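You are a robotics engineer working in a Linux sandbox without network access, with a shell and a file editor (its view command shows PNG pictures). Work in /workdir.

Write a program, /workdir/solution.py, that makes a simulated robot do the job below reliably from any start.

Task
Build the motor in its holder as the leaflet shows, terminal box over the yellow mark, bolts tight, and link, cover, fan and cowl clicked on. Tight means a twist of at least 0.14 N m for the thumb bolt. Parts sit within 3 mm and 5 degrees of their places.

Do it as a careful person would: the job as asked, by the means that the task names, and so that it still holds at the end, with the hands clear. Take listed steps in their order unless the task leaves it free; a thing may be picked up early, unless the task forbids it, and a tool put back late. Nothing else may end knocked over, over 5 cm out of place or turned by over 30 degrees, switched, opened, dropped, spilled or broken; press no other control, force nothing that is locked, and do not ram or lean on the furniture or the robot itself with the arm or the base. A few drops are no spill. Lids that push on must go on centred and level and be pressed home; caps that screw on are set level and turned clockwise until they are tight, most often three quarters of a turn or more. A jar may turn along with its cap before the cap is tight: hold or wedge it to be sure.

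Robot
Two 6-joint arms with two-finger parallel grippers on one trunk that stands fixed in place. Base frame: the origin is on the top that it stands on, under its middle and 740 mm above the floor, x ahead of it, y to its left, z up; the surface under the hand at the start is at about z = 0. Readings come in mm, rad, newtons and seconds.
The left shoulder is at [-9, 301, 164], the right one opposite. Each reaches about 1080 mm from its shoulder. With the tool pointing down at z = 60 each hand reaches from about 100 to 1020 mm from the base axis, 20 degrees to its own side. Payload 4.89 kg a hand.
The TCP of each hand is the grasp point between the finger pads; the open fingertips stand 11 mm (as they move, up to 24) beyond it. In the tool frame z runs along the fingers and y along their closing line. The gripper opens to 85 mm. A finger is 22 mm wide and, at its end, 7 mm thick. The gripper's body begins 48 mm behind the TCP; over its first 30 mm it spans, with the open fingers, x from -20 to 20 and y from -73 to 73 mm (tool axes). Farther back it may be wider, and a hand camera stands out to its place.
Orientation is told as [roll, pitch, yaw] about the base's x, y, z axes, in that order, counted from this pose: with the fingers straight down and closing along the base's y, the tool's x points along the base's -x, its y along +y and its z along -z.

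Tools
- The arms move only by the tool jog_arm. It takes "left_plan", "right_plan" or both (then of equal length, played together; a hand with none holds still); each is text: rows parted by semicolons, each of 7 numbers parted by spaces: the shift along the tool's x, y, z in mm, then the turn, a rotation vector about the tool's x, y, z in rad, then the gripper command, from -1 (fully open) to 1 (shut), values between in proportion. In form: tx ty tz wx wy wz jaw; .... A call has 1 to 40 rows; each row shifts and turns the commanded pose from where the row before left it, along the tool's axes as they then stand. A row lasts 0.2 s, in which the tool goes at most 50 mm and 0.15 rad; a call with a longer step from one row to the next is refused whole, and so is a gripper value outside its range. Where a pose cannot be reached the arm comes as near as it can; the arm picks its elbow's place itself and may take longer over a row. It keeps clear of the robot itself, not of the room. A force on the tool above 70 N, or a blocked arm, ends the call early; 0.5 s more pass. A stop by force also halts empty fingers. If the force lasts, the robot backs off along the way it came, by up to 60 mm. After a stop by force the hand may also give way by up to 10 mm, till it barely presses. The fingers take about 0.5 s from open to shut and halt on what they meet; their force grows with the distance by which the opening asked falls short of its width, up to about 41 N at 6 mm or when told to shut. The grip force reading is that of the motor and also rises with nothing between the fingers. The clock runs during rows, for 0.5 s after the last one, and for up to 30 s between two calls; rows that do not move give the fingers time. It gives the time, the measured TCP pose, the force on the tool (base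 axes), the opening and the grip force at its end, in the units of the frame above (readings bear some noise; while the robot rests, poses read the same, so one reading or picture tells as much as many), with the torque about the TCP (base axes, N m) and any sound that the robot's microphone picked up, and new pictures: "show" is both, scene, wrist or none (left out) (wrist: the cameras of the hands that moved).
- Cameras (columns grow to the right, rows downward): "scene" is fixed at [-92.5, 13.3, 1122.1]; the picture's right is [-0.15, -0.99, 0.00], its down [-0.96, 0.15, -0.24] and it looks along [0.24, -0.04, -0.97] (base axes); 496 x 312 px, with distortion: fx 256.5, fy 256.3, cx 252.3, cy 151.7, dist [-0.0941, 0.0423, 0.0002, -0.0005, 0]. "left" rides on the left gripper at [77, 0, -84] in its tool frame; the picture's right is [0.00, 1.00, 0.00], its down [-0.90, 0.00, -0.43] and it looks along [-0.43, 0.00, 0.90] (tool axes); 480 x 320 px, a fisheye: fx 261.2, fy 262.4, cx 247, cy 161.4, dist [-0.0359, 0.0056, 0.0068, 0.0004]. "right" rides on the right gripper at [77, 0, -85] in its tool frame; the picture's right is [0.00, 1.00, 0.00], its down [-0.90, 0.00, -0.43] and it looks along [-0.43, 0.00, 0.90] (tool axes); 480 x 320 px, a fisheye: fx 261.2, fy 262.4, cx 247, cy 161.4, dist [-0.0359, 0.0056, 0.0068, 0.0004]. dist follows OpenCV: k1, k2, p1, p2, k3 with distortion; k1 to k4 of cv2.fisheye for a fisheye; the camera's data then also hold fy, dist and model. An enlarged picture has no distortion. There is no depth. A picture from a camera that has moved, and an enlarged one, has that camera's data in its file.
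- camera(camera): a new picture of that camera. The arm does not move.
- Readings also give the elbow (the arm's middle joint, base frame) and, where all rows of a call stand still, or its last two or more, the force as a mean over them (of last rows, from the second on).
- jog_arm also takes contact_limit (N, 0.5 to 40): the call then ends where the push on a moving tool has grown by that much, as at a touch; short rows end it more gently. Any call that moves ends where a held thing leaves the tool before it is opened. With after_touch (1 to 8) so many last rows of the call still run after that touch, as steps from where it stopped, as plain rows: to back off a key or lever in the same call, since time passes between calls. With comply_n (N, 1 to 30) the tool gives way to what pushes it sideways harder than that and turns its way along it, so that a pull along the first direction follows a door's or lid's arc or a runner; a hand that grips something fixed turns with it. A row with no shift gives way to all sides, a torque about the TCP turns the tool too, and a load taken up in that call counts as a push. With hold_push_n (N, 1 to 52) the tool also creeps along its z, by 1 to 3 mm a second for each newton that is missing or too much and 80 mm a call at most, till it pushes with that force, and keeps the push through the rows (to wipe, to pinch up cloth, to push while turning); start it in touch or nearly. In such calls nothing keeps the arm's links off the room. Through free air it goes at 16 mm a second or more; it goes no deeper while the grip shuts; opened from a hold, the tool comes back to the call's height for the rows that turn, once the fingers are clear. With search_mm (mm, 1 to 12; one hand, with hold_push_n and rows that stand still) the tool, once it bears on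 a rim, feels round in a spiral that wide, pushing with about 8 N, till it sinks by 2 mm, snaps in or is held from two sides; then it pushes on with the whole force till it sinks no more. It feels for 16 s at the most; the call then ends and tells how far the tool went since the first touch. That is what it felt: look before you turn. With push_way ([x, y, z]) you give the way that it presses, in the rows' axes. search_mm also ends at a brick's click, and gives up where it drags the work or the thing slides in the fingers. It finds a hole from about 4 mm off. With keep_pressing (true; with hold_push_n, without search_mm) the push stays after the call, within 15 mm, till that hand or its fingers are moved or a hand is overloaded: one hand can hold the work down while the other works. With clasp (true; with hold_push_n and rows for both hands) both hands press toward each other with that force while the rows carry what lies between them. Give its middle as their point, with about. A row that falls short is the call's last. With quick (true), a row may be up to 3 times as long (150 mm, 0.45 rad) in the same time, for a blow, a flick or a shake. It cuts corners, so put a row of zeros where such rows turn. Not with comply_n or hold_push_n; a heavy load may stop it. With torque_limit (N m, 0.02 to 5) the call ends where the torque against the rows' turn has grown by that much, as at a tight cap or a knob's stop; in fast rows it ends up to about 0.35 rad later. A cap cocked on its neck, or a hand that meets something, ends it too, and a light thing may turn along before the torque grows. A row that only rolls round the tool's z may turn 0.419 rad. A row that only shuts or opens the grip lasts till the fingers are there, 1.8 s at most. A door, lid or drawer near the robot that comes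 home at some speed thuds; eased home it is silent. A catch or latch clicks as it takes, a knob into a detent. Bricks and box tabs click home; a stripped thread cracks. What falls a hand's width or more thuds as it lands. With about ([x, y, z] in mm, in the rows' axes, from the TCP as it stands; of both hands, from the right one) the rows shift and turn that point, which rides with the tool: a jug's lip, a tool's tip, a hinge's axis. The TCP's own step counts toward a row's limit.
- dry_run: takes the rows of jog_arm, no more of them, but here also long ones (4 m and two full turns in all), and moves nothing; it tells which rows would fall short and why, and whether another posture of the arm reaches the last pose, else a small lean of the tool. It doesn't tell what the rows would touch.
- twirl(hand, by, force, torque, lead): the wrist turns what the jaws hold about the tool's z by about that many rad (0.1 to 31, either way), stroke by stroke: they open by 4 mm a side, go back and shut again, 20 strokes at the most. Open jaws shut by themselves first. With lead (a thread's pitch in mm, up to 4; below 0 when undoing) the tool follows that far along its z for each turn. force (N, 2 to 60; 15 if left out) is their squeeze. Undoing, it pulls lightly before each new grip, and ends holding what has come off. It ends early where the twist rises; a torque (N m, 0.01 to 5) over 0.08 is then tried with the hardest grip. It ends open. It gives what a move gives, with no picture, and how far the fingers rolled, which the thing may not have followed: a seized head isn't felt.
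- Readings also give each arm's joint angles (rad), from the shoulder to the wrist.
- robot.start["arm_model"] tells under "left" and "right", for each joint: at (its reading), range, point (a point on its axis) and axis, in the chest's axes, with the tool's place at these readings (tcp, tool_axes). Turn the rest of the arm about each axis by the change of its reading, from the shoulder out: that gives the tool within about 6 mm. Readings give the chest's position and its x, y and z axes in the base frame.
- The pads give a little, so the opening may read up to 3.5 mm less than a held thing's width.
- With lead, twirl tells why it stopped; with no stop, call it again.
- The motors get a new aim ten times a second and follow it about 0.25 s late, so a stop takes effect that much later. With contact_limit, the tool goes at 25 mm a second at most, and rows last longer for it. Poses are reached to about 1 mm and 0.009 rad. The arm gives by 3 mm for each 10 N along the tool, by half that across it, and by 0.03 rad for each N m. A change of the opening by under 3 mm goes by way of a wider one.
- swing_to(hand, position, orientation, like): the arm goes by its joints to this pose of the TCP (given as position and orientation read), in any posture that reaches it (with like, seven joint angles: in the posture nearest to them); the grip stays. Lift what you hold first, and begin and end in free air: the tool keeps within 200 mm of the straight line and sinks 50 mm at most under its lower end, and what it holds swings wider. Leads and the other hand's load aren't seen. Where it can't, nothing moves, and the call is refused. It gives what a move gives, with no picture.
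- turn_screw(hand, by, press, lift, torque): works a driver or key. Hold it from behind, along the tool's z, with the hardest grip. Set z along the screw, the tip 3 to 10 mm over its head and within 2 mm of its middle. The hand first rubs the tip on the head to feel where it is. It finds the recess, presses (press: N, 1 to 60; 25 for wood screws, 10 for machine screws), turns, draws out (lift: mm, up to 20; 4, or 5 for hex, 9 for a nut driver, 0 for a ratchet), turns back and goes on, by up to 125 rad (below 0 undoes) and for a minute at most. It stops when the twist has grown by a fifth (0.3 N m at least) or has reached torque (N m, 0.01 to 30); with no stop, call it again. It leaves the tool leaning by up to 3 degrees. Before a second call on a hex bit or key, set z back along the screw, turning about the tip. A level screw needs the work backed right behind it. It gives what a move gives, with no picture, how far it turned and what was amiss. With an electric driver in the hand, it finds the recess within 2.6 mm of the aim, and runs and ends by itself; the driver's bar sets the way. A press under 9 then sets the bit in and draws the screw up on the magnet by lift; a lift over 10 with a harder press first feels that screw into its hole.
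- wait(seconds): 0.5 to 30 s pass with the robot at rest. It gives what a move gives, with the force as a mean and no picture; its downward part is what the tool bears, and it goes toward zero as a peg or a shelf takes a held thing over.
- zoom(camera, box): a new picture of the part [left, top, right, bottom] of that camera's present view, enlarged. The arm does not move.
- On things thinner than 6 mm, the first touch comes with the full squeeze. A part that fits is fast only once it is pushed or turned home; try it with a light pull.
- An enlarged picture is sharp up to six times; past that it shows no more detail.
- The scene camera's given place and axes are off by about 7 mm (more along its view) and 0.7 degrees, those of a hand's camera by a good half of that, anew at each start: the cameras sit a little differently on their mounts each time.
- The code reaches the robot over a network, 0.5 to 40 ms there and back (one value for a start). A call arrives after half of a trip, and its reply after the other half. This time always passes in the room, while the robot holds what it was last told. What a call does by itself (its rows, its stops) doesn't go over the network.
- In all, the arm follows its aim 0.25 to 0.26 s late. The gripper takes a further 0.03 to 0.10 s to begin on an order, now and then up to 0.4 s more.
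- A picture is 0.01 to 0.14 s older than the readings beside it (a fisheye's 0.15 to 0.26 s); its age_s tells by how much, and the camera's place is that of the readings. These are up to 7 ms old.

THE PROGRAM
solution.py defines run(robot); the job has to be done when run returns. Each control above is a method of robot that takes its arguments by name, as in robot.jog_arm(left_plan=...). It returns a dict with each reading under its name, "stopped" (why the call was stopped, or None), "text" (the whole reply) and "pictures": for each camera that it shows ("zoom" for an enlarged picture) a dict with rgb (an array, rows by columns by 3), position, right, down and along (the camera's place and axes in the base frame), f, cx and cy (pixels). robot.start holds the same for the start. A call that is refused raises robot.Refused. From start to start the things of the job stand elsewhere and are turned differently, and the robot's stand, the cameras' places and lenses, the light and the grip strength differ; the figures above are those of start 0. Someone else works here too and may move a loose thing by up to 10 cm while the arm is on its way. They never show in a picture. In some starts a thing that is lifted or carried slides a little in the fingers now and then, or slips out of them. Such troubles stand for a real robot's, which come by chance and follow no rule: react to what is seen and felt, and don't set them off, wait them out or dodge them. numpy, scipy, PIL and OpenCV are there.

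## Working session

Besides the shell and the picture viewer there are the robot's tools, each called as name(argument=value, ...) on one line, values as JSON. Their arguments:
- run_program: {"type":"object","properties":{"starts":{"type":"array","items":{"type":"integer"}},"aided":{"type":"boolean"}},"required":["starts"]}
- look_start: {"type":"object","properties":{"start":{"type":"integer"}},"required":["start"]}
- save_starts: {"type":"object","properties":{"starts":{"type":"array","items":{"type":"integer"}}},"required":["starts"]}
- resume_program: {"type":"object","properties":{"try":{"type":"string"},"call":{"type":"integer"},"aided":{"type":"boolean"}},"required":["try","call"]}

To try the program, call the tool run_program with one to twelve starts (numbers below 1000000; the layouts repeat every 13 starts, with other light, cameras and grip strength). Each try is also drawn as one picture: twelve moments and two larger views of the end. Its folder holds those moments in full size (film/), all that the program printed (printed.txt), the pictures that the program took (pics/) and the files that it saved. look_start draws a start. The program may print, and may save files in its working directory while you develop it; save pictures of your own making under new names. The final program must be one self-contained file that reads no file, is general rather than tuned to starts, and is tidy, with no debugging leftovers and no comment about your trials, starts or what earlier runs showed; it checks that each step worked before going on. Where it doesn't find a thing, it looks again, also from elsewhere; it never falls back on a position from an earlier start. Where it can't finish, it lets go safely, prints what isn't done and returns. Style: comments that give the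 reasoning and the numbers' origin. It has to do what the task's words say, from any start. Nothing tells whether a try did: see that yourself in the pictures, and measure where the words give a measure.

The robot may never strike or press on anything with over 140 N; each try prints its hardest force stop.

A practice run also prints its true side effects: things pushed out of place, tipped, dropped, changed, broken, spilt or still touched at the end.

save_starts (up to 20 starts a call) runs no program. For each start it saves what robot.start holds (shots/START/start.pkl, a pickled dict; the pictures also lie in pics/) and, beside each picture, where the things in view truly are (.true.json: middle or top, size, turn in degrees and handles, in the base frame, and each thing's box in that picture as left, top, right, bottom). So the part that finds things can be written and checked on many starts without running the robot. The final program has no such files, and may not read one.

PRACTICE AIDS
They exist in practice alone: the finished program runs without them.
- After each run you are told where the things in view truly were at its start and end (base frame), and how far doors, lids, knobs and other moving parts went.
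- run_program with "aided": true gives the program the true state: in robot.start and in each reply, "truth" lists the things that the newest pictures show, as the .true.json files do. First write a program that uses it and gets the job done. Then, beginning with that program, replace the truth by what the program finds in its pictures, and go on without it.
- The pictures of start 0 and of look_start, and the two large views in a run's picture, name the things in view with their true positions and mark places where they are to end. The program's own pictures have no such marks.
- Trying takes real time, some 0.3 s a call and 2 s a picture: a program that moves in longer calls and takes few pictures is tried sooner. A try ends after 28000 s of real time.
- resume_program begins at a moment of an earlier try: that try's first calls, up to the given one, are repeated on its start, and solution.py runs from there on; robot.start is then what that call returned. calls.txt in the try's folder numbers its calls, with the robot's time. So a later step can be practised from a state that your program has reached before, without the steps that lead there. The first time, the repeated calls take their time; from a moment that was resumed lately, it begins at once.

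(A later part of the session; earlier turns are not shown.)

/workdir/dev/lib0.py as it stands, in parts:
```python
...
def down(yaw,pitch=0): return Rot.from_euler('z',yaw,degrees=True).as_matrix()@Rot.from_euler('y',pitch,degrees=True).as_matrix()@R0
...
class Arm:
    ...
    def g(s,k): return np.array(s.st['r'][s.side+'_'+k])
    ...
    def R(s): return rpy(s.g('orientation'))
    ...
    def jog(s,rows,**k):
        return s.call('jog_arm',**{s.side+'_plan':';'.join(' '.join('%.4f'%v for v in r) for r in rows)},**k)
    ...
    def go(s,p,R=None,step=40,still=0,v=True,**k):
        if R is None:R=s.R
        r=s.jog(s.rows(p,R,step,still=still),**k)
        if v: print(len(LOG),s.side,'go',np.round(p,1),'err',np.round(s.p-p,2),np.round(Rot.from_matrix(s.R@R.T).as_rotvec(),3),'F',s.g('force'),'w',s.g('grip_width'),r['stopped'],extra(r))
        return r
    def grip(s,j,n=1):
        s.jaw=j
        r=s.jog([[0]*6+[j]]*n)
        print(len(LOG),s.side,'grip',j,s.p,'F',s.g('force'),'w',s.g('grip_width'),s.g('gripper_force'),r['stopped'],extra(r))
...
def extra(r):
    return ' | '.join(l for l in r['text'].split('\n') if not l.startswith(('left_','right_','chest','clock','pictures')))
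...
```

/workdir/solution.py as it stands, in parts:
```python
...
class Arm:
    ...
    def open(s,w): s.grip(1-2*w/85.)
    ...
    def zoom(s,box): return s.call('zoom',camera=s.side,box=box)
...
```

run_program(starts=[1], aided=true)

```text
start 1: the program ran to its end; ended at 7 s after 105 calls; force stops 0; side effects: none; picture: runs/007_start1/film.png
truly, at the start (base frame, mm): drive shield middle [9.0, 135.0, 9.0], turned -91.0 degrees; ball bearing middle [221.0, 331.0, 17.0], turned -79.0 degrees; small stator middle [291.0, 198.0, 20.0], turned -80.0 degrees; rotor middle [288.0, -152.0, 58.0], turned -108.0 degrees; spacer sleeve middle [323.0, 350.0, 18.0], turned -79.0 degrees; ball bearing middle [272.0, 340.0, 17.0], turned -79.0 degrees; rear shield middle [29.0, -140.0, 13.0], turned -86.0 degrees; thumb bolt middle [305.0, -99.0, 42.0], turned -108.0 degrees; thumb bolt middle [271.0, -206.0, 42.0], turned -108.0 degrees; delta link middle [159.0, 206.0, 10.0], turned -79.0 degrees; terminal cover middle [74.0, 211.0, 13.0], turned -99.0 degrees; fan middle [99.0, -171.0, 9.0], turned -93.0 degrees; fan cowl middle [183.0, -325.0, 13.0], turned -63.0 degrees; leaflet middle [508.0, 61.0, 133.0], turned -96.0 degrees; safety goggles middle [528.0, -440.0, 37.0], turned -105.0 degrees; drilled block middle [288.0, -152.0, 17.0], turned -108.0 degrees
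truly, at the end (base frame, mm): drive shield middle [9.0, 135.0, 9.0], turned -91.0 degrees; ball bearing middle [221.0, 331.0, 17.0], turned -79.0 degrees; small stator middle [291.0, 198.0, 20.0], turned -80.0 degrees; rotor middle [288.0, -152.0, 58.0], turned -108.0 degrees; spacer sleeve middle [323.0, 350.0, 18.0], turned -79.0 degrees; ball bearing middle [272.0, 340.0, 17.0], turned -79.0 degrees; rear shield middle [29.0, -140.0, 13.0], turned -86.0 degrees; thumb bolt middle [305.0, -99.0, 42.0], turned -108.0 degrees; thumb bolt middle [271.0, -206.0, 42.0], turned -108.0 degrees; delta link middle [159.0, 206.0, 10.0], turned -79.0 degrees; terminal cover middle [74.0, 211.0, 13.0], turned -99.0 degrees; fan middle [99.0, -171.0, 9.0], turned -93.0 degrees; fan cowl middle [183.0, -325.0, 13.0], turned -63.0 degrees; leaflet middle [508.0, 61.0, 133.0], turned -96.0 degrees; safety goggles middle [528.0, -440.0, 37.0], turned -105.0 degrees; drilled block middle [288.0, -152.0, 17.0], turned -108.0 degrees
.0')]
R 120 90 [('2', "the arm would meet the robot's body", 212, '0.0')]
R 120 130 [('2', "the arm would meet the robot's body", 193, '0.0')]
R 200 -170 [('2', 'joint 6 at its end (1 is at the shoulder)', 159, '0.0')]
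R 200 -135 [('2', "the arm would meet the robot's body", 183, '0.0')]
R 200 -90 [('2', "the arm would meet the robot's body", 193, '0.0')]
R 200 -45 [('2', "the arm would meet the robot's body", 181, '0.0')]
R 200 0 [('2', "the arm would meet the robot's body", 161, '0.0')]
R 200 45 [('2', "the arm would meet the robot's body", 184, '0.0')]
R 200 90 [('2', "the arm would meet the robot's body", 191, '0.0')]
R 200 130 [('2', "the arm would meet the robot's body", 184, '0.0')]
R 300 -170 [('2', 'joint 6 at its end (1 is at the shoulder)', 156, '0.0')]
R 300 -135 every row is in reach
R 300 -90 every row is in reach
R 300 -45 every row is in reach
R 300 0 every row is in reach
R 300 45 every row is in reach
R 300 90 every row is in reach
R 300 130 every row is in reach
10.312788248062134
M 10 -180 [[('2', "t's body", 74.0)], [('2', "t's body", 35.0)], [('2', "t's body", 96.0)]]
M 10 -135 [[('2', "t's body", 93.0)], [], [('2', "t's body", 109.0)]]
M 10 -90 [[('2', "t's body", 126.0)], [], [('2', "t's body", 103.0)]]
M 10 -45 [[('2', "t's body", 93.0)], [], [('2', "t's body", 103.0)]]
M 10 0 [[('2', "t's body", 111.0)], [('2', "t's body", 37.0)], [('2', "t's body", 109.0)]]
M 10 45 [[('2', "t's body", 93.0)], [], [('2', "t's body", 82.0)]]
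M 10 90 [[('2', "t's body", 126.0)], [], [('2', "t's body", 107.0)]]
M 100 -180 [[('2', "t's body", 52.0)], [], [('3', "t's body", 95.0)]]
M 100 -135 [[('2', "t's body", 63.0)], [], [('3', "t's body", 71.0)]]
M 100 -90 [[('2', "t's body", 84.0)], [], [('3', "t's body", 73.0)]]
M 100 -45 [[('2', "t's body", 63.0)], [], [('3', "t's body", 73.0)]]
M 100 0 [[('2', "t's body", 90.0)], [], [('3', "t's body", 96.0)]]
M 100 45 [[('2', "t's body", 61.0)], [], [('3', "t's body", 76.0)]]
M 100 90 [[('2', "t's body", 83.0)], [], [('3', "t's body", 109.0)]]
M 250 -180 [[('2', "t's body", 17.0)], [], [('3', "t's body", 36.0)]]
M 250 -135 [[('2', "t's body", 6.0)], [], [('3', "t's body", 46.0)]]
M 250 -90 [[('2', "t's body", 49.0)], [], [('3', "t's body", 37.0)]]
M 250 -45 [[('2', "t's body", 3.0)], [], [('3', "t's body", 82.0)]]
M 250 0 [[('2', "t's body", 55.0)], [], [('3', "t's body", 33.0)]]
M 250 45 [[], [], [('3', "t's body", 98.0)]]
M 250 90 [[('2', "t's body", 48.0)], [], [('3', "t's body", 33.0)]]
26.974292516708374
```

```bash
cd /workdir; head -44 runs/007_start1/printed.txt | cut -c1-200
```

```text
1 left go [300 100 350] err [0.1 1.2 0.7] [-0.002 -0.003 -0.   ] F [0.3 0.4 0.1] w 85.2 None left joints allow a turn about the tool's z of: [3.491, -2.443]
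2 left go [300 100 200] err [-0.9 -1.3 -0.6] [ 0.004  0.008 -0.004] F [-1.   0.6 -1.1] w 85.2 None left joints allow a turn about the tool's z of: [2.443, -3.491]
R 10 -170 [('2', "the arm would meet the robot's body", 255, '0.0')]
R 10 -135 [('2', "the arm would meet the robot's body", 261, '0.0')]
R 10 -90 [('2', "the arm would meet the robot's body", 260, '0.0')]
R 10 -45 [('2', "the arm would meet the robot's body", 260, '0.0')]
R 10 0 [('2', "the arm would meet the robot's body", 260, '0.0')]
R 10 45 [('2', "the arm would meet the robot's body", 255, '0.0')]
R 10 90 [('2', "the arm would meet the robot's body", 260, '0.0')]
R 10 130 [('2', "the arm would meet the robot's body", 258, '0.0')]
R 60 -170 [('2', "the arm would meet the robot's body", 210, '0.0')]
R 60 -135 [('2', "the arm would meet the robot's body", 213, '0.0')]
R 60 -90 [('2', "the arm would meet the robot's body", 214, '0.0')]
R 60 -45 [('2', "the arm would meet the robot's body", 215, '0.0')]
R 60 0 [('2', "the arm would meet the robot's body", 228, '0.0')]
R 60 45 [('2', "the arm would meet the robot's body", 210, '0.0')]
R 60 90 [('2', "the arm would meet the robot's body", 212, '0.0')]
R 60 130 [('2', "the arm would meet the robot's body", 214, '0.0')]
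R 120 -170 [('2', "the arm would meet the robot's body", 188, '0.0')]
R 120 -135 [('2', "the arm would meet the robot's body", 203, '0.0')]
R 120 -90 [('2', "the arm would meet the robot's body", 213, '0.0')]
R 120 -45 [('2', "the arm would meet the robot's body", 197, '0.0')]
R 120 0 [('2', "the arm would meet the robot's body", 212, '0.0')]
R 120 45 [('2', "the arm would meet the robot's body", 202, '0.0')]
R 120 90 [('2', "the arm would meet the robot's body", 212, '0.0')]
R 120 130 [('2', "the arm would meet the robot's body", 193, '0.0')]
R 200 -170 [('2', 'joint 6 at its end (1 is at the shoulder)', 159, '0.0')]
R 200 -135 [('2', "the arm would meet the robot's body", 183, '0.0')]
R 200 -90 [('2', "the arm would meet the robot's body", 193, '0.0')]
R 200 -45 [('2', "the arm would meet the robot's body", 181, '0.0')]
R 200 0 [('2', "the arm would meet the robot's body", 161, '0.0')]
R 200 45 [('2', "the arm would meet the robot's body", 184, '0.0')]
R 200 90 [('2', "the arm would meet the robot's body", 191, '0.0')]
R 200 130 [('2', "the arm would meet the robot's body", 184, '0.0')]
R 300 -170 [('2', 'joint 6 at its end (1 is at the shoulder)', 156, '0.0')]
R 300 -135 every row is in reach
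R 300 -90 every row is in reach
R 300 -45 every row is in reach
R 300 0 every row is in reach
R 300 45 every row is in reach
R 300 90 every row is in reach
R 300 130 every row is in reach
10.312788248062134
M 10 -180 [[('2', "t's body", 74.0)], [('2', "t's body", 35.0)], [('2', "t's body", 96.0)]]
```

```bash
cd /workdir; cat > dev/e5.py <<'E'
def run(robot):
    st={'r':robot.start}
    L=Arm(robot,'left',st)
    L.go([300,100,350],down(0))
    L.go([300,90,100],down(-90),still=2)
    p0=L.p;R=down(-90);c=np.zeros(3)
    def mv(ds,t='',**k):
        nonlocal c
        r=L.jog([[*(R.T@np.array(d,float)),0,0,0,L.jaw] for d in ds],**k);c=c+np.sum(ds,0)
        print(t,st['r']['clock'],'cmd',c.round(2),'err',(L.p-p0-c).round(2),L.g('orientation'),L.g('force'),r['stopped'] or '',extra(r)[70:])
    for i in range(12): mv([[.25,0,0]],'a')
    for i in range(8): mv([[-.25,0,0]],'b')
    for i in range(6): mv([[0,1.3,0]],'c')
    for i in range(6): mv([[0,0,3],[0,0.25,-3]],'d')
    for i in range(8): mv([[0,.25,0]],'e',contact_limit=10)
    for i in range(8): mv([[0,.25,0]],'f',comply_n=20)
    for i in range(6): mv([[0,0,-2]]*4,'g',contact_limit=10)
    L.grip(1)
    mv([[0,0,-2]]*25,'touch',contact_limit=4);print(L.p,st['r']['text'][-400:])
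    mv([[0,0,0]]*3,'still')
    for i in range(4): mv([[0,0,-1.5]],'push')
    mv([[0,0,0]]*3,'still');print(st['r'])
    for i in range(5): mv([[0,0,1.5]],'up')
    mv([[0,0,0]]*10,'hold',hold_push_n=10)
    mv([[0,0,0]]*3,'still')
    mv([[0,0,20]],'up')
E
cat dev/lib0.py dev/e5.py > solution.py; echo 'import sys
_run=run
def run(robot):
    sys.stdout=open("out.txt","w",buffering=1)
    _run(robot)' > dev/quiet.py; cat dev/quiet.py >> solution.py
```

```text
(no output)
```

run_program(starts=[1])

```text
start 1: the program ran to its end; ended at 67 s after 72 calls; force stops 1, the hardest at 70 N; side effects: none; picture: runs/008_start1/film.png
truly, at the start (base frame, mm): drive shield middle [9.0, 135.0, 9.0], turned -91.0 degrees; ball bearing middle [221.0, 331.0, 17.0], turned -79.0 degrees; small stator middle [291.0, 198.0, 20.0], turned -80.0 degrees; rotor middle [288.0, -152.0, 58.0], turned -108.0 degrees; spacer sleeve middle [323.0, 350.0, 18.0], turned -79.0 degrees; ball bearing middle [272.0, 340.0, 17.0], turned -79.0 degrees; rear shield middle [29.0, -140.0, 13.0], turned -86.0 degrees; thumb bolt middle [305.0, -99.0, 42.0], turned -108.0 degrees; thumb bolt middle [271.0, -206.0, 42.0], turned -108.0 degrees; delta link middle [159.0, 206.0, 10.0], turned -79.0 degrees; terminal cover middle [74.0, 211.0, 13.0], turned -99.0 degrees; fan middle [99.0, -171.0, 9.0], turned -93.0 degrees; fan cowl middle [183.0, -325.0, 13.0], turned -63.0 degrees; leaflet middle [508.0, 61.0, 133.0], turned -96.0 degrees; safety goggles middle [528.0, -440.0, 37.0], turned -105.0 degrees; drilled block middle [288.0, -152.0, 17.0], turned -108.0 degrees
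truly, at the end (base frame, mm): drive shield middle [9.0, 135.0, 9.0], turned -91.0 degrees; ball bearing middle [221.0, 331.0, 17.0], turned -79.0 degrees; small stator middle [291.0, 198.0, 20.0], turned -80.0 degrees; rotor middle [288.0, -152.0, 58.0], turned -108.0 degrees; spacer sleeve middle [323.0, 350.0, 18.0], turned -79.0 degrees; ball bearing middle [272.0, 340.0, 17.0], turned -79.0 degrees; rear shield middle [29.0, -140.0, 13.0], turned -86.0 degrees; thumb bolt middle [305.0, -99.0, 42.0], turned -108.0 degrees; thumb bolt middle [271.0, -206.0, 42.0], turned -108.0 degrees; delta link middle [159.0, 206.0, 10.0], turned -79.0 degrees; terminal cover middle [74.0, 211.0, 13.0], turned -99.0 degrees; fan middle [99.0, -171.0, 9.0], turned -93.0 degrees; fan cowl middle [183.0, -325.0, 13.0], turned -63.0 degrees; leaflet middle [508.0, 61.0, 133.0], turned -96.0 degrees; bearing plate middle [272.0, 340.0, 9.0], turned -79.0 degrees; drilled block middle [288.0, -152.0, 17.0], turned -108.0 degrees
```

```bash
cd /workdir; cat runs/008_start1/out.txt | cut -c1-1500
```

```text
1 left go [300 100 350] err [0.1 1.2 0.7] [-0.002 -0.003 -0.   ] F [0.3 0.4 0.1] w 85.2 None left joints allow a turn about the tool's z of: [3.491, -2.443]
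2 left go [300  90 100] err [-2.  -2.5 -0.2] [ 0.004  0.005 -0.002] F [-1.   0.6 -1. ] w 85.2 None left joints allow a turn about the tool's z of: [2.094, -4.014]
a 6.0 cmd [0.25 0.   0.  ] err [-0.35  1.2   0.  ] [-0.005  0.004 -1.573] [ 0.4 -0.2 -0.6]  
a 6.8 cmd [0.5 0.  0. ] err [ 0.5  1.3 -0.1] [-0.007  0.003 -1.572] [-0.2 -0.2 -0.2]  
a 7.5 cmd [0.75 0.   0.  ] err [ 0.25  1.3  -0.1 ] [-0.005  0.003 -1.573] [-0.6 -0.6 -0.2]  
a 8.2 cmd [1. 0. 0.] err [ 0.   1.3 -0.1] [-0.005  0.003 -1.573] [-0.5 -0.3  0.2]  
a 8.9 cmd [1.25 0.   0.  ] err [-0.55  2.3   0.  ] [-0.005  0.003 -1.573] [ 0.3 -0.6 -0.7]  
a 9.7 cmd [1.5 0.  0. ] err [ 0.3  1.5 -0.1] [-0.007  0.005 -1.573] [-0.8 -0.8  0.4]  
a 10.4 cmd [1.75 0.   0.  ] err [ 0.05  2.   -0.6 ] [-0.005  0.004 -1.573] [ 0.2 -0.2  0.1]  
a 11.2 cmd [2. 0. 0.] err [-0.3  2.  -0.6] [-0.005  0.004 -1.573] [ 0.2  0.  -0.1]  
a 11.9 cmd [2.25 0.   0.  ] err [-0.55  2.   -0.6 ] [-0.005  0.004 -1.573] [ 0.4 -0.1 -0.3]  
a 12.6 cmd [2.5 0.  0. ] err [ 0.3  2.1 -0.7] [-0.007  0.004 -1.572] [ 0.1  0.1 -0.1]  
a 13.4 cmd [2.75 0.   0.  ] err [ 0.05  2.1  -0.6 ] [-0.005  0.003 -1.573] [-0.2 -0.9  0.6]  
a 14.1 cmd [3. 0. 0.] err [-0.2  2.1 -0.6] [-0.005  0.003 -1.573] [-0.2  0.3 -0.5]  
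b 14.8 cmd [2.75 0.   0.  ] err [ 0.05  2.1  -0.6 ] [-0.005  0.003 -1.573] [-0.8  0.1 -0.7]  
b 15.6 cmd [2.5 0.  0. ] err [ 0.3  2.1 -0.6] [-0.005  0.003 -1.573] [0.  0.5 0.4]  
b 16.3 cmd [2.25 0.   0.  ] err [ 0.55  2.1  -0.6 ] [-0.005  0.003 -1.573] [ 0.  -0.1  0.1]  
b 17.1 cmd [2. 0. 0.] err [-0.3  1.8 -0.6] [-0.005  0.003 -1.573] [-0.4 -0.5  0. ]  
b 17.8 cmd [1.75 0.   0.  ] err [-0.05  1.9  -0.7 ] [-0.005  0.003 -1.573] [0.5 0.2 0.1]  
b 18.5 cmd [1.5 0.  0. ] err [ 0.2  1.9 -0.7] [-0.005  0.003 -1.573] [-0.4  0.6 -0.2]  
b 19.3 cmd [1.25 0.   0.  ] err [ 0.45  1.9  -0.7 ] [-0.005  0.003 -1.573] [-0.1  0.  -0.1]  
b 20.0 cmd [1. 0. 0.] err [ 0.7  1.9 -0.7] [-0.005  0.003 -1.573] [-0.5  0.1  0.2]  
c 20.8 cmd [1.  1.3 0. ] err [ 0.8  1.4 -0.7] [-0.005  0.003 -1.573] [0.2 0.1 0.1]  
c 21.5 cmd [1.  2.6 0. ] err [ 0.6  1.2 -0.6] [-0.005  0.003 -1.573] [-0.2 -0.3  0.7]  
c 22.2 cmd [1.  3.9 0. ] err [ 0.4  1.9 -0.5] [-0.005  0.003 -1.573] [0.6 1.1 0.2]  
c 23.0 cmd [1.  5.2 0. ] err [ 0.3  1.5 -0.6] [-0.005  0.003 -1.573] [-0.3 -0.1 -0.7]  
c 23.7 cmd [1.  6.5 0. ] err [ 0.1  2.  -1. ] [-0.005  0.003 -1.573] [-0.1  0.2  0.3]  
c 24.4 cmd [1.  7.8 0. ] err [ 0.2  1.6 -0.7] [-0.005  0.003 -1.573] [0.5 0.6 0.7]  
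d 25.4 cmd [1.   8.05 0.  ] err [-0.1   2.05 -0.7 ] [-0.007  0.004 -1.572] [-0.3 -0.3 -0.5]  
d 26.3 cmd [1.  8.3 0. ] err [ 1.2  1.8 -0.5] [-0.007  0.004 -1.572] [ 0.2 -0.2  0.5]  
d 27.2 cmd [1.   8.55 0.  ] err [ 0.8   2.55 -0.4 ] [-0.007  0.004 -1.572] [ 0.4  0.5 -0.6]  
d 28.2 cmd [1.  8.8 0. ] err [ 0.3  1.6 -0.9] [-0.006  0.003 -1.572] [ 0.3  0.5 -0.5]  
d 29.1 cmd [1.   9.05 0.  ] err [ 0.3   1.35 -0.6 ] [-0.006  0.003 -1.572] [ 0.   0.9 -0.5]  
d 30.1 cmd [1.  9.3 0. ] err [ 0.3  1.  -0.5] [-0.006  0.003 -1.572] [0.5 0.6 0. ]  
e 30.8 cmd [1.   9.55 0.  ] err [ 0.3   0.85 -0.5 ] [-0.006  0.003 -1.572] [ 0.4 -0.9 -0.4]  
e 31.5 cmd [1.  9.8 0. ] err [ 0.2  1.8 -0.4] [-0.006  0.003 -1.572] [-0.1 -0.8 -0.2]  
e 32.2 cmd [ 1.   10.05  0.  ] err [ 0.2   1.45 -0.4 ] [-0.006  0.003 -1.572] [ 0.2 -0.3  0.1]  
e 33.0 cmd [ 1.  10.3  0. ] err [ 0.2  1.3 -0.4] [-0.006  0.003 -1.572] [ 0.4  0.5 -0.4]  
e 33.7 cmd [ 1.   10.55  0.  ] err [ 0.2   1.85 -0.4 ] [-0.006  0.003 -1.572] [ 0.5  0.2 -1. ]  
e 34.5 cmd [ 1.  10.8  0. ] err [ 0.2  1.5 -0.4] [-0.006  0.003 -1.572] [-0.1  0.6  0. ]  
e 35.2 cmd [ 1.   11.05  0.  ] err [ 0.2   1.25 -0.4 ] [-0.006  0.003 -1.572] [ 1.   0.3 -0.1]  
e 35.9 cmd [ 1.  11.3  0. ] err [ 0.2  1.  -0.4] [-0.006  0.003 -1.572] [-0.4 -0.1  0.1]  
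f 36.7 cmd [ 1.   11.55  0.  ] err [ 0.2   0.75 -0.4 ] [-0.006  0.003 -1.572] [ 0.   0.2 -0.1]  
f 37.4 cmd [ 1.  11.8  0. ] err [ 0.2  0.5 -0.4] [-0.006  0.003 -1.572] [-0.2 -0.6  1.1]  
f 38.1 cmd [ 1.   12.05  0.  ] err [ 0.2   0.25 -0.4 ] [-0.006  0.003 -1.572] [-0.8 -0.3  0. ]  
f 38.9 cmd [ 1.  12.3  0. ] err [ 0.2 -0.  -0.4] [-0.006  0.003 -1.572] [0.1 0.6 0.1]  
f 39.6 cmd [ 1.   12.55  0.  ] err [ 0.2  -0.25 -0.4 ] [-0.006  0.003 -1.572] [0.1 0.6 0.7]  
f 40.4 cmd [ 1.  12.8  0. ] err [ 1.1  0.8 -0.5] [-0.006  0.003 -1.572] [-0.4  0.6 -0.5]  
f 41.1 cmd [ 1.   13.05  0.  ] err [ 1.1   0.45 -0.5 ] [-0.006  0.003 -1.572] [-0.3 -0.6 -0.1]  
f 41.8 cmd [ 1.  13.3  0. ] err [ 1.1  0.2 -0.5] [-0.006  0.003 -1.572] [-0.3  0.1 -0.8]  
g 43.2 cmd [ 1.  13.3 -8. ] err [0.1 0.1 0. ] [-0.007  0.003 -1.572] [0.4 0.3 0. ]  
g 44.5 cmd [  1.   13.3 -16. ] err [ 0.5 -0.2 -0.2] [-0.007  0.005 -1.572] [ 0.6 -0.6 -0.2]  
g 45.8 cmd [  1.   13.3 -24. ] err [ 0.5 -0.2 -0.3] [-0.007  0.005 -1.572] [-0.9  0.3  1.1]  
g 47.2 cmd [  1.   13.3 -32. ] err [ 0.4  0.7 -0.2] [-0.007  0.003 -1.572] [ 0.2  0.7 -0.1]  
g 48.5 cmd [  1.   13.3 -40. ] err [-0.3 -0.6 -0.1] [-0.005  0.005 -1.573] [ 0.2  0.5 -0.8]  
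g 49.8 cmd [  1.   13.3 -48. ] err [-0.4  0.6 -0.4] [-0.005  0.005 -1.573] [-0.5  0.3  0.2]  
57 left grip 1 [298.9 101.4  51.4] F [ 0.5 -0.6 -1.1] w 0.0 22.7 None left joints allow a turn about the tool's z of: [1.92, -4.014]
touch 54.9 cmd [  1.   13.3 -98. ] err [-0.2  0.5 22.2] [-0.007  0.003 -1.573] [ 0.  -0.1  0.9] stopped in row 16 (left hand): the force on the tool changed by as much as was asked; the commanded pose now lies on the row's line, as far along as the tool got ed in row 16 (left hand): the force on the tool changed by as much as was asked; the commanded pose now lies on the row's line, as far along as the tool got
[298.8 101.3  24. ] .206, 0.0, 1.827, 1.623, 1.573, -0.244]
right_elbow: [-23.6, -394.2, 577.8]
left joints allow a turn about the tool's z of: [1.92, -4.014]
chest position: [-0.0, -0.3, 164.1]
chest axes: [[1.0, 0.0, 0.0], [0.0, 1.0, 0.0], [0.0, 0.0, 1.0]]
stopped in row 16 (left hand): the force on the tool changed by as much as was asked; the commanded pose now lies on the row's line, as far along as the tool got
still 56.0 cmd [  1.   13.3 -98. ] err [-0.1  0.5 22.2] [-0.005  0.003 -1.573] [-0.2  0.7 -0.1]  
push 56.7 cmd [  1.   13.3 -99.5] err [ 0.4  0.6 23.6] [-0.007  0.004 -1.573] [0.1 0.3 3.5]  
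push 57.5 cmd [   1.    13.3 -101. ] err [ 0.4  0.6 25.1] [-0.005  0.003 -1.573] [-2.3  1.6  8.9]  
push 58.2 cmd [   1.    13.3 -102.5] err [ 0.4  0.6 26.6] [-0.005  0.002 -1.573] [-2.9  1.8 12. ]  
push 58.9 cmd [   1.    13.3 -104. ] err [ 0.4  0.6 28.1] [-0.005  0.002 -1.573] [-3.6  2.6 15.1]  
still 60.1 cmd [   1.    13.3 -104. ] err [ 0.4  0.6 28.1] [-0.005  0.002 -1.573] [-3.9  2.  15.4]  
{'stopped': None, 'text': "clock: 60.1\nleft_position: [299.4, 101.4, 23.9]\nleft_orientation: [-0.005, 0.002, -1.573]\nleft_force: [-3.9, 2.0, 15.4]\nleft_mean force: [-3.31, 2.67, 14.81]\nleft_ft_torque: [-0.01, 0.09, 0.0]\nleft_grip_width: 0.0\nleft_gripper_force: 22.4\nleft_joint angles: [0.583, 0.117, 0.0, 2.407, 2.519, 1.569, -0.99]\nleft_elbow: [97.9, 388.5, 583.3]\nright_position: [485.2, -388.9, 318.6]\nright_orientation: [-0.004, -0.002, 0.0]\nright_force: [0.8, 0.3, -0.5]\nright_mean force: [0.17, 0.05, 0.19]\nright_ft_torque: [0.02, 0.0, 0.01]\nright_grip_width: 85.2\nright_gripper_force: 0.0\nright_joint angles: [-0.244, -0.206, 0.0, 1.827, 1.623, 1.573, -0.244]\nright_elbow: [-23.6, -394.2, 577.8]\nleft joints allow a turn about the tool's z of: [1.92, -4.014]\nchest position: [-0.0, -0.3, 164.1]\nchest axes: [[1.0, 0.0, 0.0001], [0.0, 1.0, 0.0001], [-0.0001, -0.0001, 1.0]]", 'clock': 60.1, 'left_position': [299.4, 101.4, 23.9], 'left_orientation': [-0.005, 0.002, -1.573], 'left_force': [-3.9, 2.0, 15.4], 'left_mean force': [-3.31, 2.67, 14.81], 'left_ft_torque': [-0.01, 0.09, 0.0], 'left_grip_width': 0.0, 'left_gripper_force': 22.4, 'left_joint angles': [0.583, 0.117, 0.0, 2.407, 2.519, 1.569, -0.99], 'left_elbow': [97.9, 388.5, 583.3], 'right_position': [485.2, -388.9, 318.6], 'right_orientation': [-0.004, -0.002, 0.0], 'right_force': [0.8, 0.3, -0.5], 'right_mean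 force': [0.17, 0.05, 0.19], 'right_ft_torque': [0.02, 0.0, 0.01], 'right_grip_width': 85.2, 'righ
up 60.8 cmd [   1.    13.3 -102.5] err [ 0.4  0.6 26.6] [-0.005  0.002 -1.573] [-2.9  2.1 12.9]  
up 61.5 cmd [   1.    13.3 -101. ] err [ 0.4  0.6 25.1] [-0.005  0.003 -1.573] [-1.9  1.9  8. ]  
up 62.3 cmd [  1.   13.3 -99.5] err [ 0.4  0.6 23.6] [-0.005  0.003 -1.573] [-0.6  0.   4. ]  
up 63.0 cmd [  1.   13.3 -98. ] err [ 0.4  0.6 22.2] [-0.005  0.003 -1.573] [0.2 0.1 0. ]  
up 63.8 cmd [  1.   13.3 -96.5] err [ 0.5  0.5 22.4] [-0.005  0.003 -1.573] [-0.4 -0.1  0. ]  
hold 64.8 cmd [  1.   13.3 -96.5] err [ 0.4  0.4 20.6] [-0.007  0.003 -1.573] [-0.5  0.1  1. ] stopped in row 3 (left hand): the force on the tool passed its limit at 70 N (the readings are from after the stop); the commanded pose is now the measured one  so far: 1, the hardest at 70 N | stopped in row 3 (left hand): the force on the tool passed its limit at 70 N (the readings are from after the stop); the commanded pose is now the measured one
still 65.9 cmd [  1.   13.3 -96.5] err [ 0.4  0.4 20.6] [-0.005  0.004 -1.573] [ 0.  -0.4  0.1]   so far: 1, the hardest at 70 N
up 66.8 cmd [  1.   13.3 -76.5] err [ 0.5 -0.1 19.7] [-0.005  0.004 -1.573] [ 0.8  0.6 -0.1]   so far: 1, the hardest at 70 N
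```

```bash
cd /workdir; mkdir -p src; cat > src/a_head.py <<'E'
import itertools
import re

import cv2
import numpy as np
from scipy.spatial.transform import Rotation

# ---------------------------------------------------------------------------
# Poses: 4 x 4 matrices in the base frame, mm and rad
# ---------------------------------------------------------------------------

DOWN = np.diag([-1.0, 1.0, -1.0, 1.0])      # the tool's axes at orientation [0, 0, 0]
DEG = np.pi / 180


def pose(x=0.0, y=0.0, z=0.0, yaw=0.0, pitch=0.0, roll=0.0):
    T = np.eye(4)
    T[:3, :3] = Rotation.from_euler('xyz', [roll, pitch, yaw]).as_matrix()
    T[:3, 3] = x, y, z
    return T


def nudge(v):
    """The pose that shifts by v[:3] and turns by the rotation vector v[3:]."""
    T = np.eye(4)
    T[:3, :3] = Rotation.from_rotvec(v[3:]).as_matrix()
    T[:3, 3] = v[:3]
    return T


def inv(T):
    return np.linalg.inv(T)


def apply(T, points):
    return np.asarray(points, float) @ T[:3, :3].T + T[:3, 3]


def as_vector(T):
    return np.r_[T[:3, 3], Rotation.from_matrix(T[:3, :3]).as_rotvec()]


def wrap(angle, period=2 * np.pi):
    return (angle + period / 2) % period - period / 2


def yaw_of(T):
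    return np.arctan2(T[1, 0], T[0, 0])


def tilt_of(T):
    return np.arccos(np.clip(T[2, 2], -1, 1))


def raised(T, dz):
    return pose(z=dz) @ T


def at_height(T, z):
    return raised(T, z - T[2, 3])


def norm(v):
    return np.linalg.norm(v, axis=-1)


def unit(v):
    return v / (norm(v)[..., None] + 1e-12)


class Trouble(Exception):
    """A step did not work out; the caller may try it again."""


E
cat > src/b_motion.py <<'E'
# ---------------------------------------------------------------------------
# The arms: kinematics, clearance and moves
# ---------------------------------------------------------------------------

# Link lengths, read from robot.start["arm_model"].
SHOULDER_Z, UPPER_ARM, FOREARM, WRIST, HAND = 164.0, 425.0, 392.0, 100.0, 242.0
SHOULDER_SIDE, HAND_SIDE = 138.0, 134.0      # offsets from the plane of the forearm
# The camera mast between the arms as balls (x, y, z, radius), probed with dry_run.
MAST = np.array([[0, 0, 10, 56], [0, 0, 40, 56], [0, 0, 95, 46], [-40, 0, 110, 40]]
                + [[-25 - 0.11 * h, 0, 130 + h, 24] for h in range(0, 600, 25)], float)


def tip_reach(opening):
    """How far the fingertips stand beyond the TCP: they swing on 57 mm links."""
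    return np.sqrt(57.0 ** 2 - (opening / 2 - 5.4) ** 2) - 32.6


def hand_balls(opening):
    """The hand and its camera as balls (x, y, z, radius) in the tool frame."""
    half, tip = opening / 2, tip_reach(opening)
    balls = [[0, 0, -80, 36], [0, 0, -115, 42], [0, 0, -160, 42], [0, 0, -205, 42],
             [0, 0, -255, 46], [80, 0, -98, 24], [50, 0, -115, 22]]
    for s in (-1, 1):
        balls += [[x, s * (half + 4), tip - z, 5] for x in (-7, 0, 7) for z in (5, 15)]
        balls += [[0, s * (half + 8), tip - 32, 12], [0, s * (half + 14), tip - 52, 17],
                  [0, s * (42 + half / 4), -62, 21]]
    return np.array(balls, float)


def gap(balls, others):
    """The least distance between two sets of balls."""
    if len(balls) == 0 or len(others) == 0:
        return np.inf
    apart = norm(balls[:, None, :3] - others[None, :, :3])
    return (apart - balls[:, None, 3] - others[None, :, 3]).min()


def moved_balls(T, balls):
    return np.c_[apply(T, balls[:, :3]), balls[:, 3]]


def ball_chain(a, b, radius, count):
    return np.c_[np.linspace(a, b, count), np.full(count, radius)]


class Arm:
    """One arm. It keeps track of the commanded pose, from which jog_arm's rows count."""

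    def __init__(self, robot, side, readings):
        self.robot, self.side, self.readings = robot, side, readings
        self.sign = 1 if side == 'left' else -1
        self.base = np.array([60.0, 420.0 * self.sign, SHOULDER_Z])
        self.aim = self.measured()
        self.jaw = -1.0
        self.other = None
        self.load = np.zeros((0, 4))        # what the hand carries, as balls in the tool frame

    # Readings

    def read(self, name):
        return np.array(self.readings[self.side + '_' + name], float)

    def measured(self):
        roll, pitch, yaw = self.read('orientation')
        return pose(*self.read('position'), yaw, pitch, roll) @ DOWN

    def width(self):
        return float(self.read('grip_width'))

    def call(self, tool, **arguments):
        reply = getattr(self.robot, tool)(**arguments)
        self.readings.update(reply)
        return reply

    # Geometry

    def posture(self, T):
        """Heading, last joint's angle and the joints' places for a tool pose (elbow up)."""
        along = T[:3, 2]
        knuckle = T[:3, 3] - HAND * along
        dx, dy = (knuckle - self.base)[:2]
        reach = np.hypot(dx, dy)
        if reach < HAND_SIDE + 10:
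            return None
        heading = np.arctan2(dy, dx) + self.sign * np.arcsin(HAND_SIDE / reach)
        out = np.array([np.cos(heading), np.sin(heading), 0])
        side = self.sign * np.array([out[1], -out[0], 0])
        link = unit(self.sign * np.cross(side, along))
        wrist = knuckle - WRIST * link - HAND_SIDE * side
        r, z = (wrist - self.base) @ out, wrist[2] - SHOULDER_Z
        span = np.hypot(r, z)
        if not 100 < span < UPPER_ARM + FOREARM - 15:
            return None
        lift = np.arctan2(z, r) + np.arccos(
            (UPPER_ARM ** 2 + span ** 2 - FOREARM ** 2) / (2 * UPPER_ARM * span))
        elbow = self.base + UPPER_ARM * (np.cos(lift) * out + [0, 0, np.sin(lift)])
        twist = np.arctan2(np.cross(link, T[:3, 0]) @ along, -link @ T[:3, 0])
        shoulder = self.base + SHOULDER_SIDE * side
        upper = np.r_[ball_chain(self.base * [1, 1, 0.1], self.base, 72, 5),
                      ball_chain(self.base, shoulder + 15 * side, 66, 5),
                      ball_chain(shoulder, elbow + SHOULDER_SIDE * side, 50, 14)]
        lower = np.r_[ball_chain(elbow + SHOULDER_SIDE * side, elbow, 66, 4),
                      ball_chain(elbow, wrist, 42, 12),
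                      ball_chain(wrist, knuckle - WRIST * link, 47, 5)]
        return dict(heading=heading, twist=twist, span=span, upper=upper, lower=lower)

    def balls(self):
        p = self.posture(self.aim)
        return np.r_[p['upper'], p['lower'], moved_balls(self.aim, hand_balls(85))]

    def clearance(self, T, opening, around):
        """Room (mm) that the arm has at a tool pose, from itself and from the balls around."""
        p = self.posture(T)
        if p is None or abs(p['twist']) > 170 * DEG or abs(p['heading']) > 165 * DEG:
            return -100.0
        hand = moved_balls(T, np.r_[hand_balls(opening), self.load])
        # dry_run stops the wrist 153 mm from the middle of the shoulder.
        return min(p['span'] - 153, gap(hand, p['upper']), gap(np.r_[hand, p['lower']], around))

    def coordinates(self, T):
        """x, y, z, yaw, pitch, roll, with the yaw counted as the last joint has to go."""
        roll, pitch, yaw = Rotation.from_matrix((T @ DOWN)[:3, :3]).as_euler('xyz')
        p = self.posture(T)
        middle = p['heading'] + p['twist'] if p else 0.0
        return np.r_[T[:3, 3], middle + wrap(yaw - middle), pitch, roll]

    def between(self, A, B, step=40.0, turn=0.14):
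        """The poses of the rows that lead from A to B in a straight line."""
        a, b = self.coordinates(A), self.coordinates(B)
        n = int(np.ceil(max(norm((b - a)[:3]) / step, np.abs(b - a)[3:].sum() / turn, 1)))
        return [pose(*(a + (b - a) * i / n)) @ DOWN for i in range(1, n + 1)]

    # Moves

    def plan_text(self, poses):
        rows = [np.r_[as_vector(inv(a) @ b), self.jaw] for a, b in zip([self.aim] + poses, poses)]
        return {self.side + '_plan': ';'.join(' '.join('%.5f' % v for v in r) for r in rows)}

    def follow(self, poses, **options):
        """Jog through the poses; after a stop the commanded pose is where the tool got to."""
        for i in range(0, len(poses), 40):
            rows = poses[i:i + 40]
            reply = self.call('jog_arm', **self.plan_text(rows), **options)
            self.aim = self.measured() if reply['stopped'] else rows[-1]
            if reply['stopped']:
                break
        return reply

    def move(self, *targets, step=40.0):
        """Go through free air in straight lines."""
        poses = [self.aim]
        for T in targets:
            poses += self.between(poses[-1], T, step)
        reply = self.follow(poses[1:] + poses[-1:])
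        if reply['stopped'] or norm((self.measured() - self.aim)[:3, 3]) > 6:
            self.aim = self.measured()
            raise Trouble('the %s arm did not get there: %s' % (self.side, reply['stopped']))

    def set_opening(self, opening):
        self.jaw = float(np.clip(1 - opening / 42.5, -1, 1))
        return self.follow([self.aim])

    def polar(self, heading, reach, z):
        """Tool down, last joint in its middle; the heading counts outward from straight ahead."""
        h = self.sign * heading
        return pose(*self.base[:2], z, h) @ pose(reach, -self.sign * HAND_SIDE) @ DOWN

    def swing(self, heading, reach, z):
        """Go round the arm's own base to a polar pose."""
        now = self.posture(self.aim)
        out = np.sqrt(norm((self.aim[:3, 3] - self.base)[:2]) ** 2 - HAND_SIDE ** 2)
        a = np.array([self.sign * now['heading'], out, self.aim[2, 3], now['twist']])
        way = np.linspace(a, [heading, reach, z, 0], 5)[1:]
        self.move(*[self.polar(*w[:3]) @ pose(yaw=-w[3]) for w in way], step=48)


E
cat > dev/dbg.py <<'E'

# ---- development only ----
import sys as _sys, pickle as _pickle, time as _time
class _Rec:
    def __init__(s,robot):
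        s._r=robot;s.start=robot.start;s.Refused=robot.Refused;s.n=0;s.f=open('log.pkl','wb');s.truth={}
        s._t(robot.start)
    def _t(s,r):
        if 'truth' in r: s.truth=r['truth']
    def __getattr__(s,name):
        def f(**k):
            r=getattr(s._r,name)(**k);s.n+=1;s._t(r)
            q=dict(r)
            if q.get('pictures'):
                q['pictures']={c:dict(p,rgb=cv2.imencode('.png',np.asarray(p['rgb'],np.uint8))[1]) for c,p in q['pictures'].items()}
            _pickle.dump((s.n,name,k,q),s.f);s.f.flush()
            side=k.get('hand') or ('left' if 'left_plan' in k else 'right')
            if side+'_position' in r:
                ex=' | '.join(l[:150] for l in r['text'].split('\n') if not l.startswith(('left_','right_','chest','clock','pictures','left joints','right joints','force stops')))
                print('   #%d %.0fs %s %s'%(s.n,r['clock'],name[:5],side[0]),r[side+'_position'],r[side+'_orientation'],'F',r.get(side+'_mean force',r[side+'_force']),'T',r[side+'_ft_torque'],'w',r[side+'_grip_width'],r[side+'_gripper_force'],{a:b for a,b in k.items() if 'plan' not in a} or '',ex)
            else: print('   #%d %s'%(s.n,name),k if name!='dry_run' else r['text'][:150])
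            return r
        return f
_run=run
def run(robot):
    real=_sys.stdout
    _sys.stdout=open("out.txt","w",buffering=1)
    np.set_printoptions(precision=2,suppress=True,linewidth=200)
    t=_time.time()
    try: _run(_Rec(robot))
    finally:
        print('real time %.0f cpu %.0f'%(_time.time()-t,_time.process_time()))
        _sys.stdout=real
        print(''.join([l for l in open('out.txt') if not l.startswith(' ')][-6:])[-700:])
E
cat > dev/e6.py <<'E'
CAMP=np.array([77,0,-84.6]);CAMR=np.array([[0,1,0],[-.9028,0,-.4301],[-.4301,0,.9028]]).T
def fish(Xc):
    Xc=np.atleast_2d(Xc);r=np.hypot(Xc[:,0],Xc[:,1])+1e-9;t=np.arctan2(r,Xc[:,2]);k=[-0.0359,0.0056,0.0068,0.0004]
    td=t*(1+k[0]*t**2+k[1]*t**4+k[2]*t**6+k[3]*t**8)
    return np.c_[247+261.2*td*Xc[:,0]/r,161.4+262.4*td*Xc[:,1]/r]
def zoom_at(A,X,rad):
    Xc=CAMR.T@(apply(inv(A.measured()),X)-CAMP)
    u=fish(Xc)[0];h=max(32,261*rad/np.linalg.norm(Xc))
    b=[max(0,u[0]-h),max(0,u[1]-h),min(480,u[0]+h),min(320,u[1]+h)]
    return A.robot.zoom(camera=A.side,box=[int(v) for v in b])
def view(A,X,rad,yaw,z,ang):
    X=np.array(X,float)
    off=(z+84.6-X[2])*np.tan(np.radians(ang))-77
    T=pose(X[0],X[1],z,yaw*DEG)@DOWN@pose(off)
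    around=np.r_[MAST,A.other.balls()]
    for via in ([],[at_height(A.aim,200),pose(220,0,200,-A.sign*90*DEG)@DOWN]):
        way=via+[at_height(A.aim if not via else via[-1],max(z,170)),at_height(T,max(z,170)),T]
        ps=[A.aim]
        for w in way: ps+=A.between(ps[-1],w)
        c=min(A.clearance(p,85,around) for p in ps[1:])
        if c>3:break
    print('view',X,yaw,z,ang,'clear',c)
    if c<=3: return
    try: A.move(*way)
    except Trouble as e: print(e); return
    zoom_at(A,X,rad)
def run(robot):
    rd=dict(robot.start)
    L=Arm(robot,'left',rd);Q=Arm(robot,'right',rd);L.other=Q;Q.other=L
    for A in (L,Q): A.move(at_height(A.aim,400))
    Q.swing(-30*DEG,250,620);Q.swing(-100*DEG,200,620)
    L.move(pose(220,100,400,-90*DEG)@DOWN)
    robot.camera(camera='scene')
    H=[178,2,20]
    for y,z,a in ((-90,110,15),(-90,110,40),(-180,110,15),(-135,90,45),(0,110,25),(90,110,15),(45,200,20),(-90,220,20)):
        view(L,H,85,y,z,a)
    for X,rad,z,ys in (([288,-152,70],55,150,(-90,-90)),([271,-206,60],35,150,(-90,-45)),([29,-140,13],52,70,(-180,-150)),([99,-171,9],25,50,(-180,-135)),([183,-325,13],35,60,(-135,-90))):
        view(L,X,rad,ys[0],z,10);view(L,X,rad,ys[1],z,45)
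    L.move(at_height(L.aim,200),pose(220,100,400,-90*DEG)@DOWN)
    L.swing(-50*DEG,250,620);L.swing(-100*DEG,200,620)
    Q.swing(-50*DEG,250,620);Q.move(pose(220,-100,400,90*DEG)@DOWN)
    for y,z,a in ((90,130,15),(180,130,15),(0,130,35),(-90,130,20)):
        view(Q,H,85,y,z,a)
    for X,rad,z,ys in (([159,206,10],20,50,(180,0)),([74,211,10],25,60,(180,135)),([221,331,17],20,50,(135,180)),([323,350,18],20,50,(90,90)),([291,198,20],55,80,(90,0)),([251,191,20],25,80,(0,70)),([9,135,10],55,70,(180,200))):
        view(Q,X,rad,ys[0],z,10);view(Q,X,rad,ys[1],z,48)
    robot.camera(camera='scene')
    Q.move(at_height(Q.aim,200),pose(200,0,200,90*DEG)@DOWN)
    for d in [.25]*8+[-.25]*6:
        Q.follow([pose(d)@Q.aim]*2);robot.camera(camera='right')
E
cat src/a_head.py src/b_motion.py dev/e6.py dev/dbg.py > solution.py
```

```text
(no output)
```

run_program(starts=[1], aided=true)

```text
start 1: the program ran to its end; ended at 167 s after 106 calls; force stops 0; side effects: none; picture: runs/009_start1/film.png
truly, at the start (base frame, mm): drive shield middle [9.0, 135.0, 9.0], turned -91.0 degrees; ball bearing middle [221.0, 331.0, 17.0], turned -79.0 degrees; small stator middle [291.0, 198.0, 20.0], turned -80.0 degrees; rotor middle [288.0, -152.0, 58.0], turned -108.0 degrees; spacer sleeve middle [323.0, 350.0, 18.0], turned -79.0 degrees; ball bearing middle [272.0, 340.0, 17.0], turned -79.0 degrees; rear shield middle [29.0, -140.0, 13.0], turned -86.0 degrees; thumb bolt middle [305.0, -99.0, 42.0], turned -108.0 degrees; thumb bolt middle [271.0, -206.0, 42.0], turned -108.0 degrees; delta link middle [159.0, 206.0, 10.0], turned -79.0 degrees; terminal cover middle [74.0, 211.0, 13.0], turned -99.0 degrees; fan middle [99.0, -171.0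, 9.0], turned -93.0 degrees; fan cowl middle [183.0, -325.0, 13.0], turned -63.0 degrees; leaflet middle [508.0, 61.0, 133.0], turned -96.0 degrees; safety goggles middle [528.0, -440.0, 37.0], turned -105.0 degrees; drilled block middle [288.0, -152.0, 17.0], turned -108.0 degrees
truly, at the end (base frame, mm): drive shield middle [9.0, 135.0, 9.0], turned -91.0 degrees; ball bearing middle [221.0, 331.0, 17.0], turned -79.0 degrees; small stator middle [291.0, 198.0, 20.0], turned -80.0 degrees; rotor middle [288.0, -152.0, 58.0], turned -108.0 degrees; spacer sleeve middle [323.0, 350.0, 18.0], turned -79.0 degrees; ball bearing middle [272.0, 340.0, 17.0], turned -79.0 degrees; rear shield middle [29.0, -140.0, 13.0], turned -86.0 degrees; thumb bolt middle [305.0, -99.0, 42.0], turned -108.0 degrees; thumb bolt middle [271.0, -206.0, 42.0], turned -108.0 degrees; delta link middle [159.0, 206.0, 10.0], turned -79.0 degrees; terminal cover middle [74.0, 211.0, 13.0], turned -99.0 degrees; fan middle [99.0, -171.0, 9.0], turned -93.0 degrees; fan cowl middle [183.0, -325.0, 13.0], turned -63.0 degrees; drilled block middle [288.0, -152.0, 17.0], turned -108.0 degrees; leaflet middle [508.0, 61.0, 133.0], turned -96.0 degrees; bearing plate middle [272.0, 340.0, 9.0], turned -79.0 degrees
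view [291. 198.  20.] 0 80 48 clear 101.57888732875168
view [251. 191.  20.] 0 80 10 clear 121.82856462271411
view [251. 191.  20.] 70 80 48 clear 126.60295245034459
view [  9. 135.  10.] 180 70 10 clear -35.668033610857385
view [  9. 135.  10.] 200 70 48 clear 53.40701818202156
real time 212 cpu 2
```

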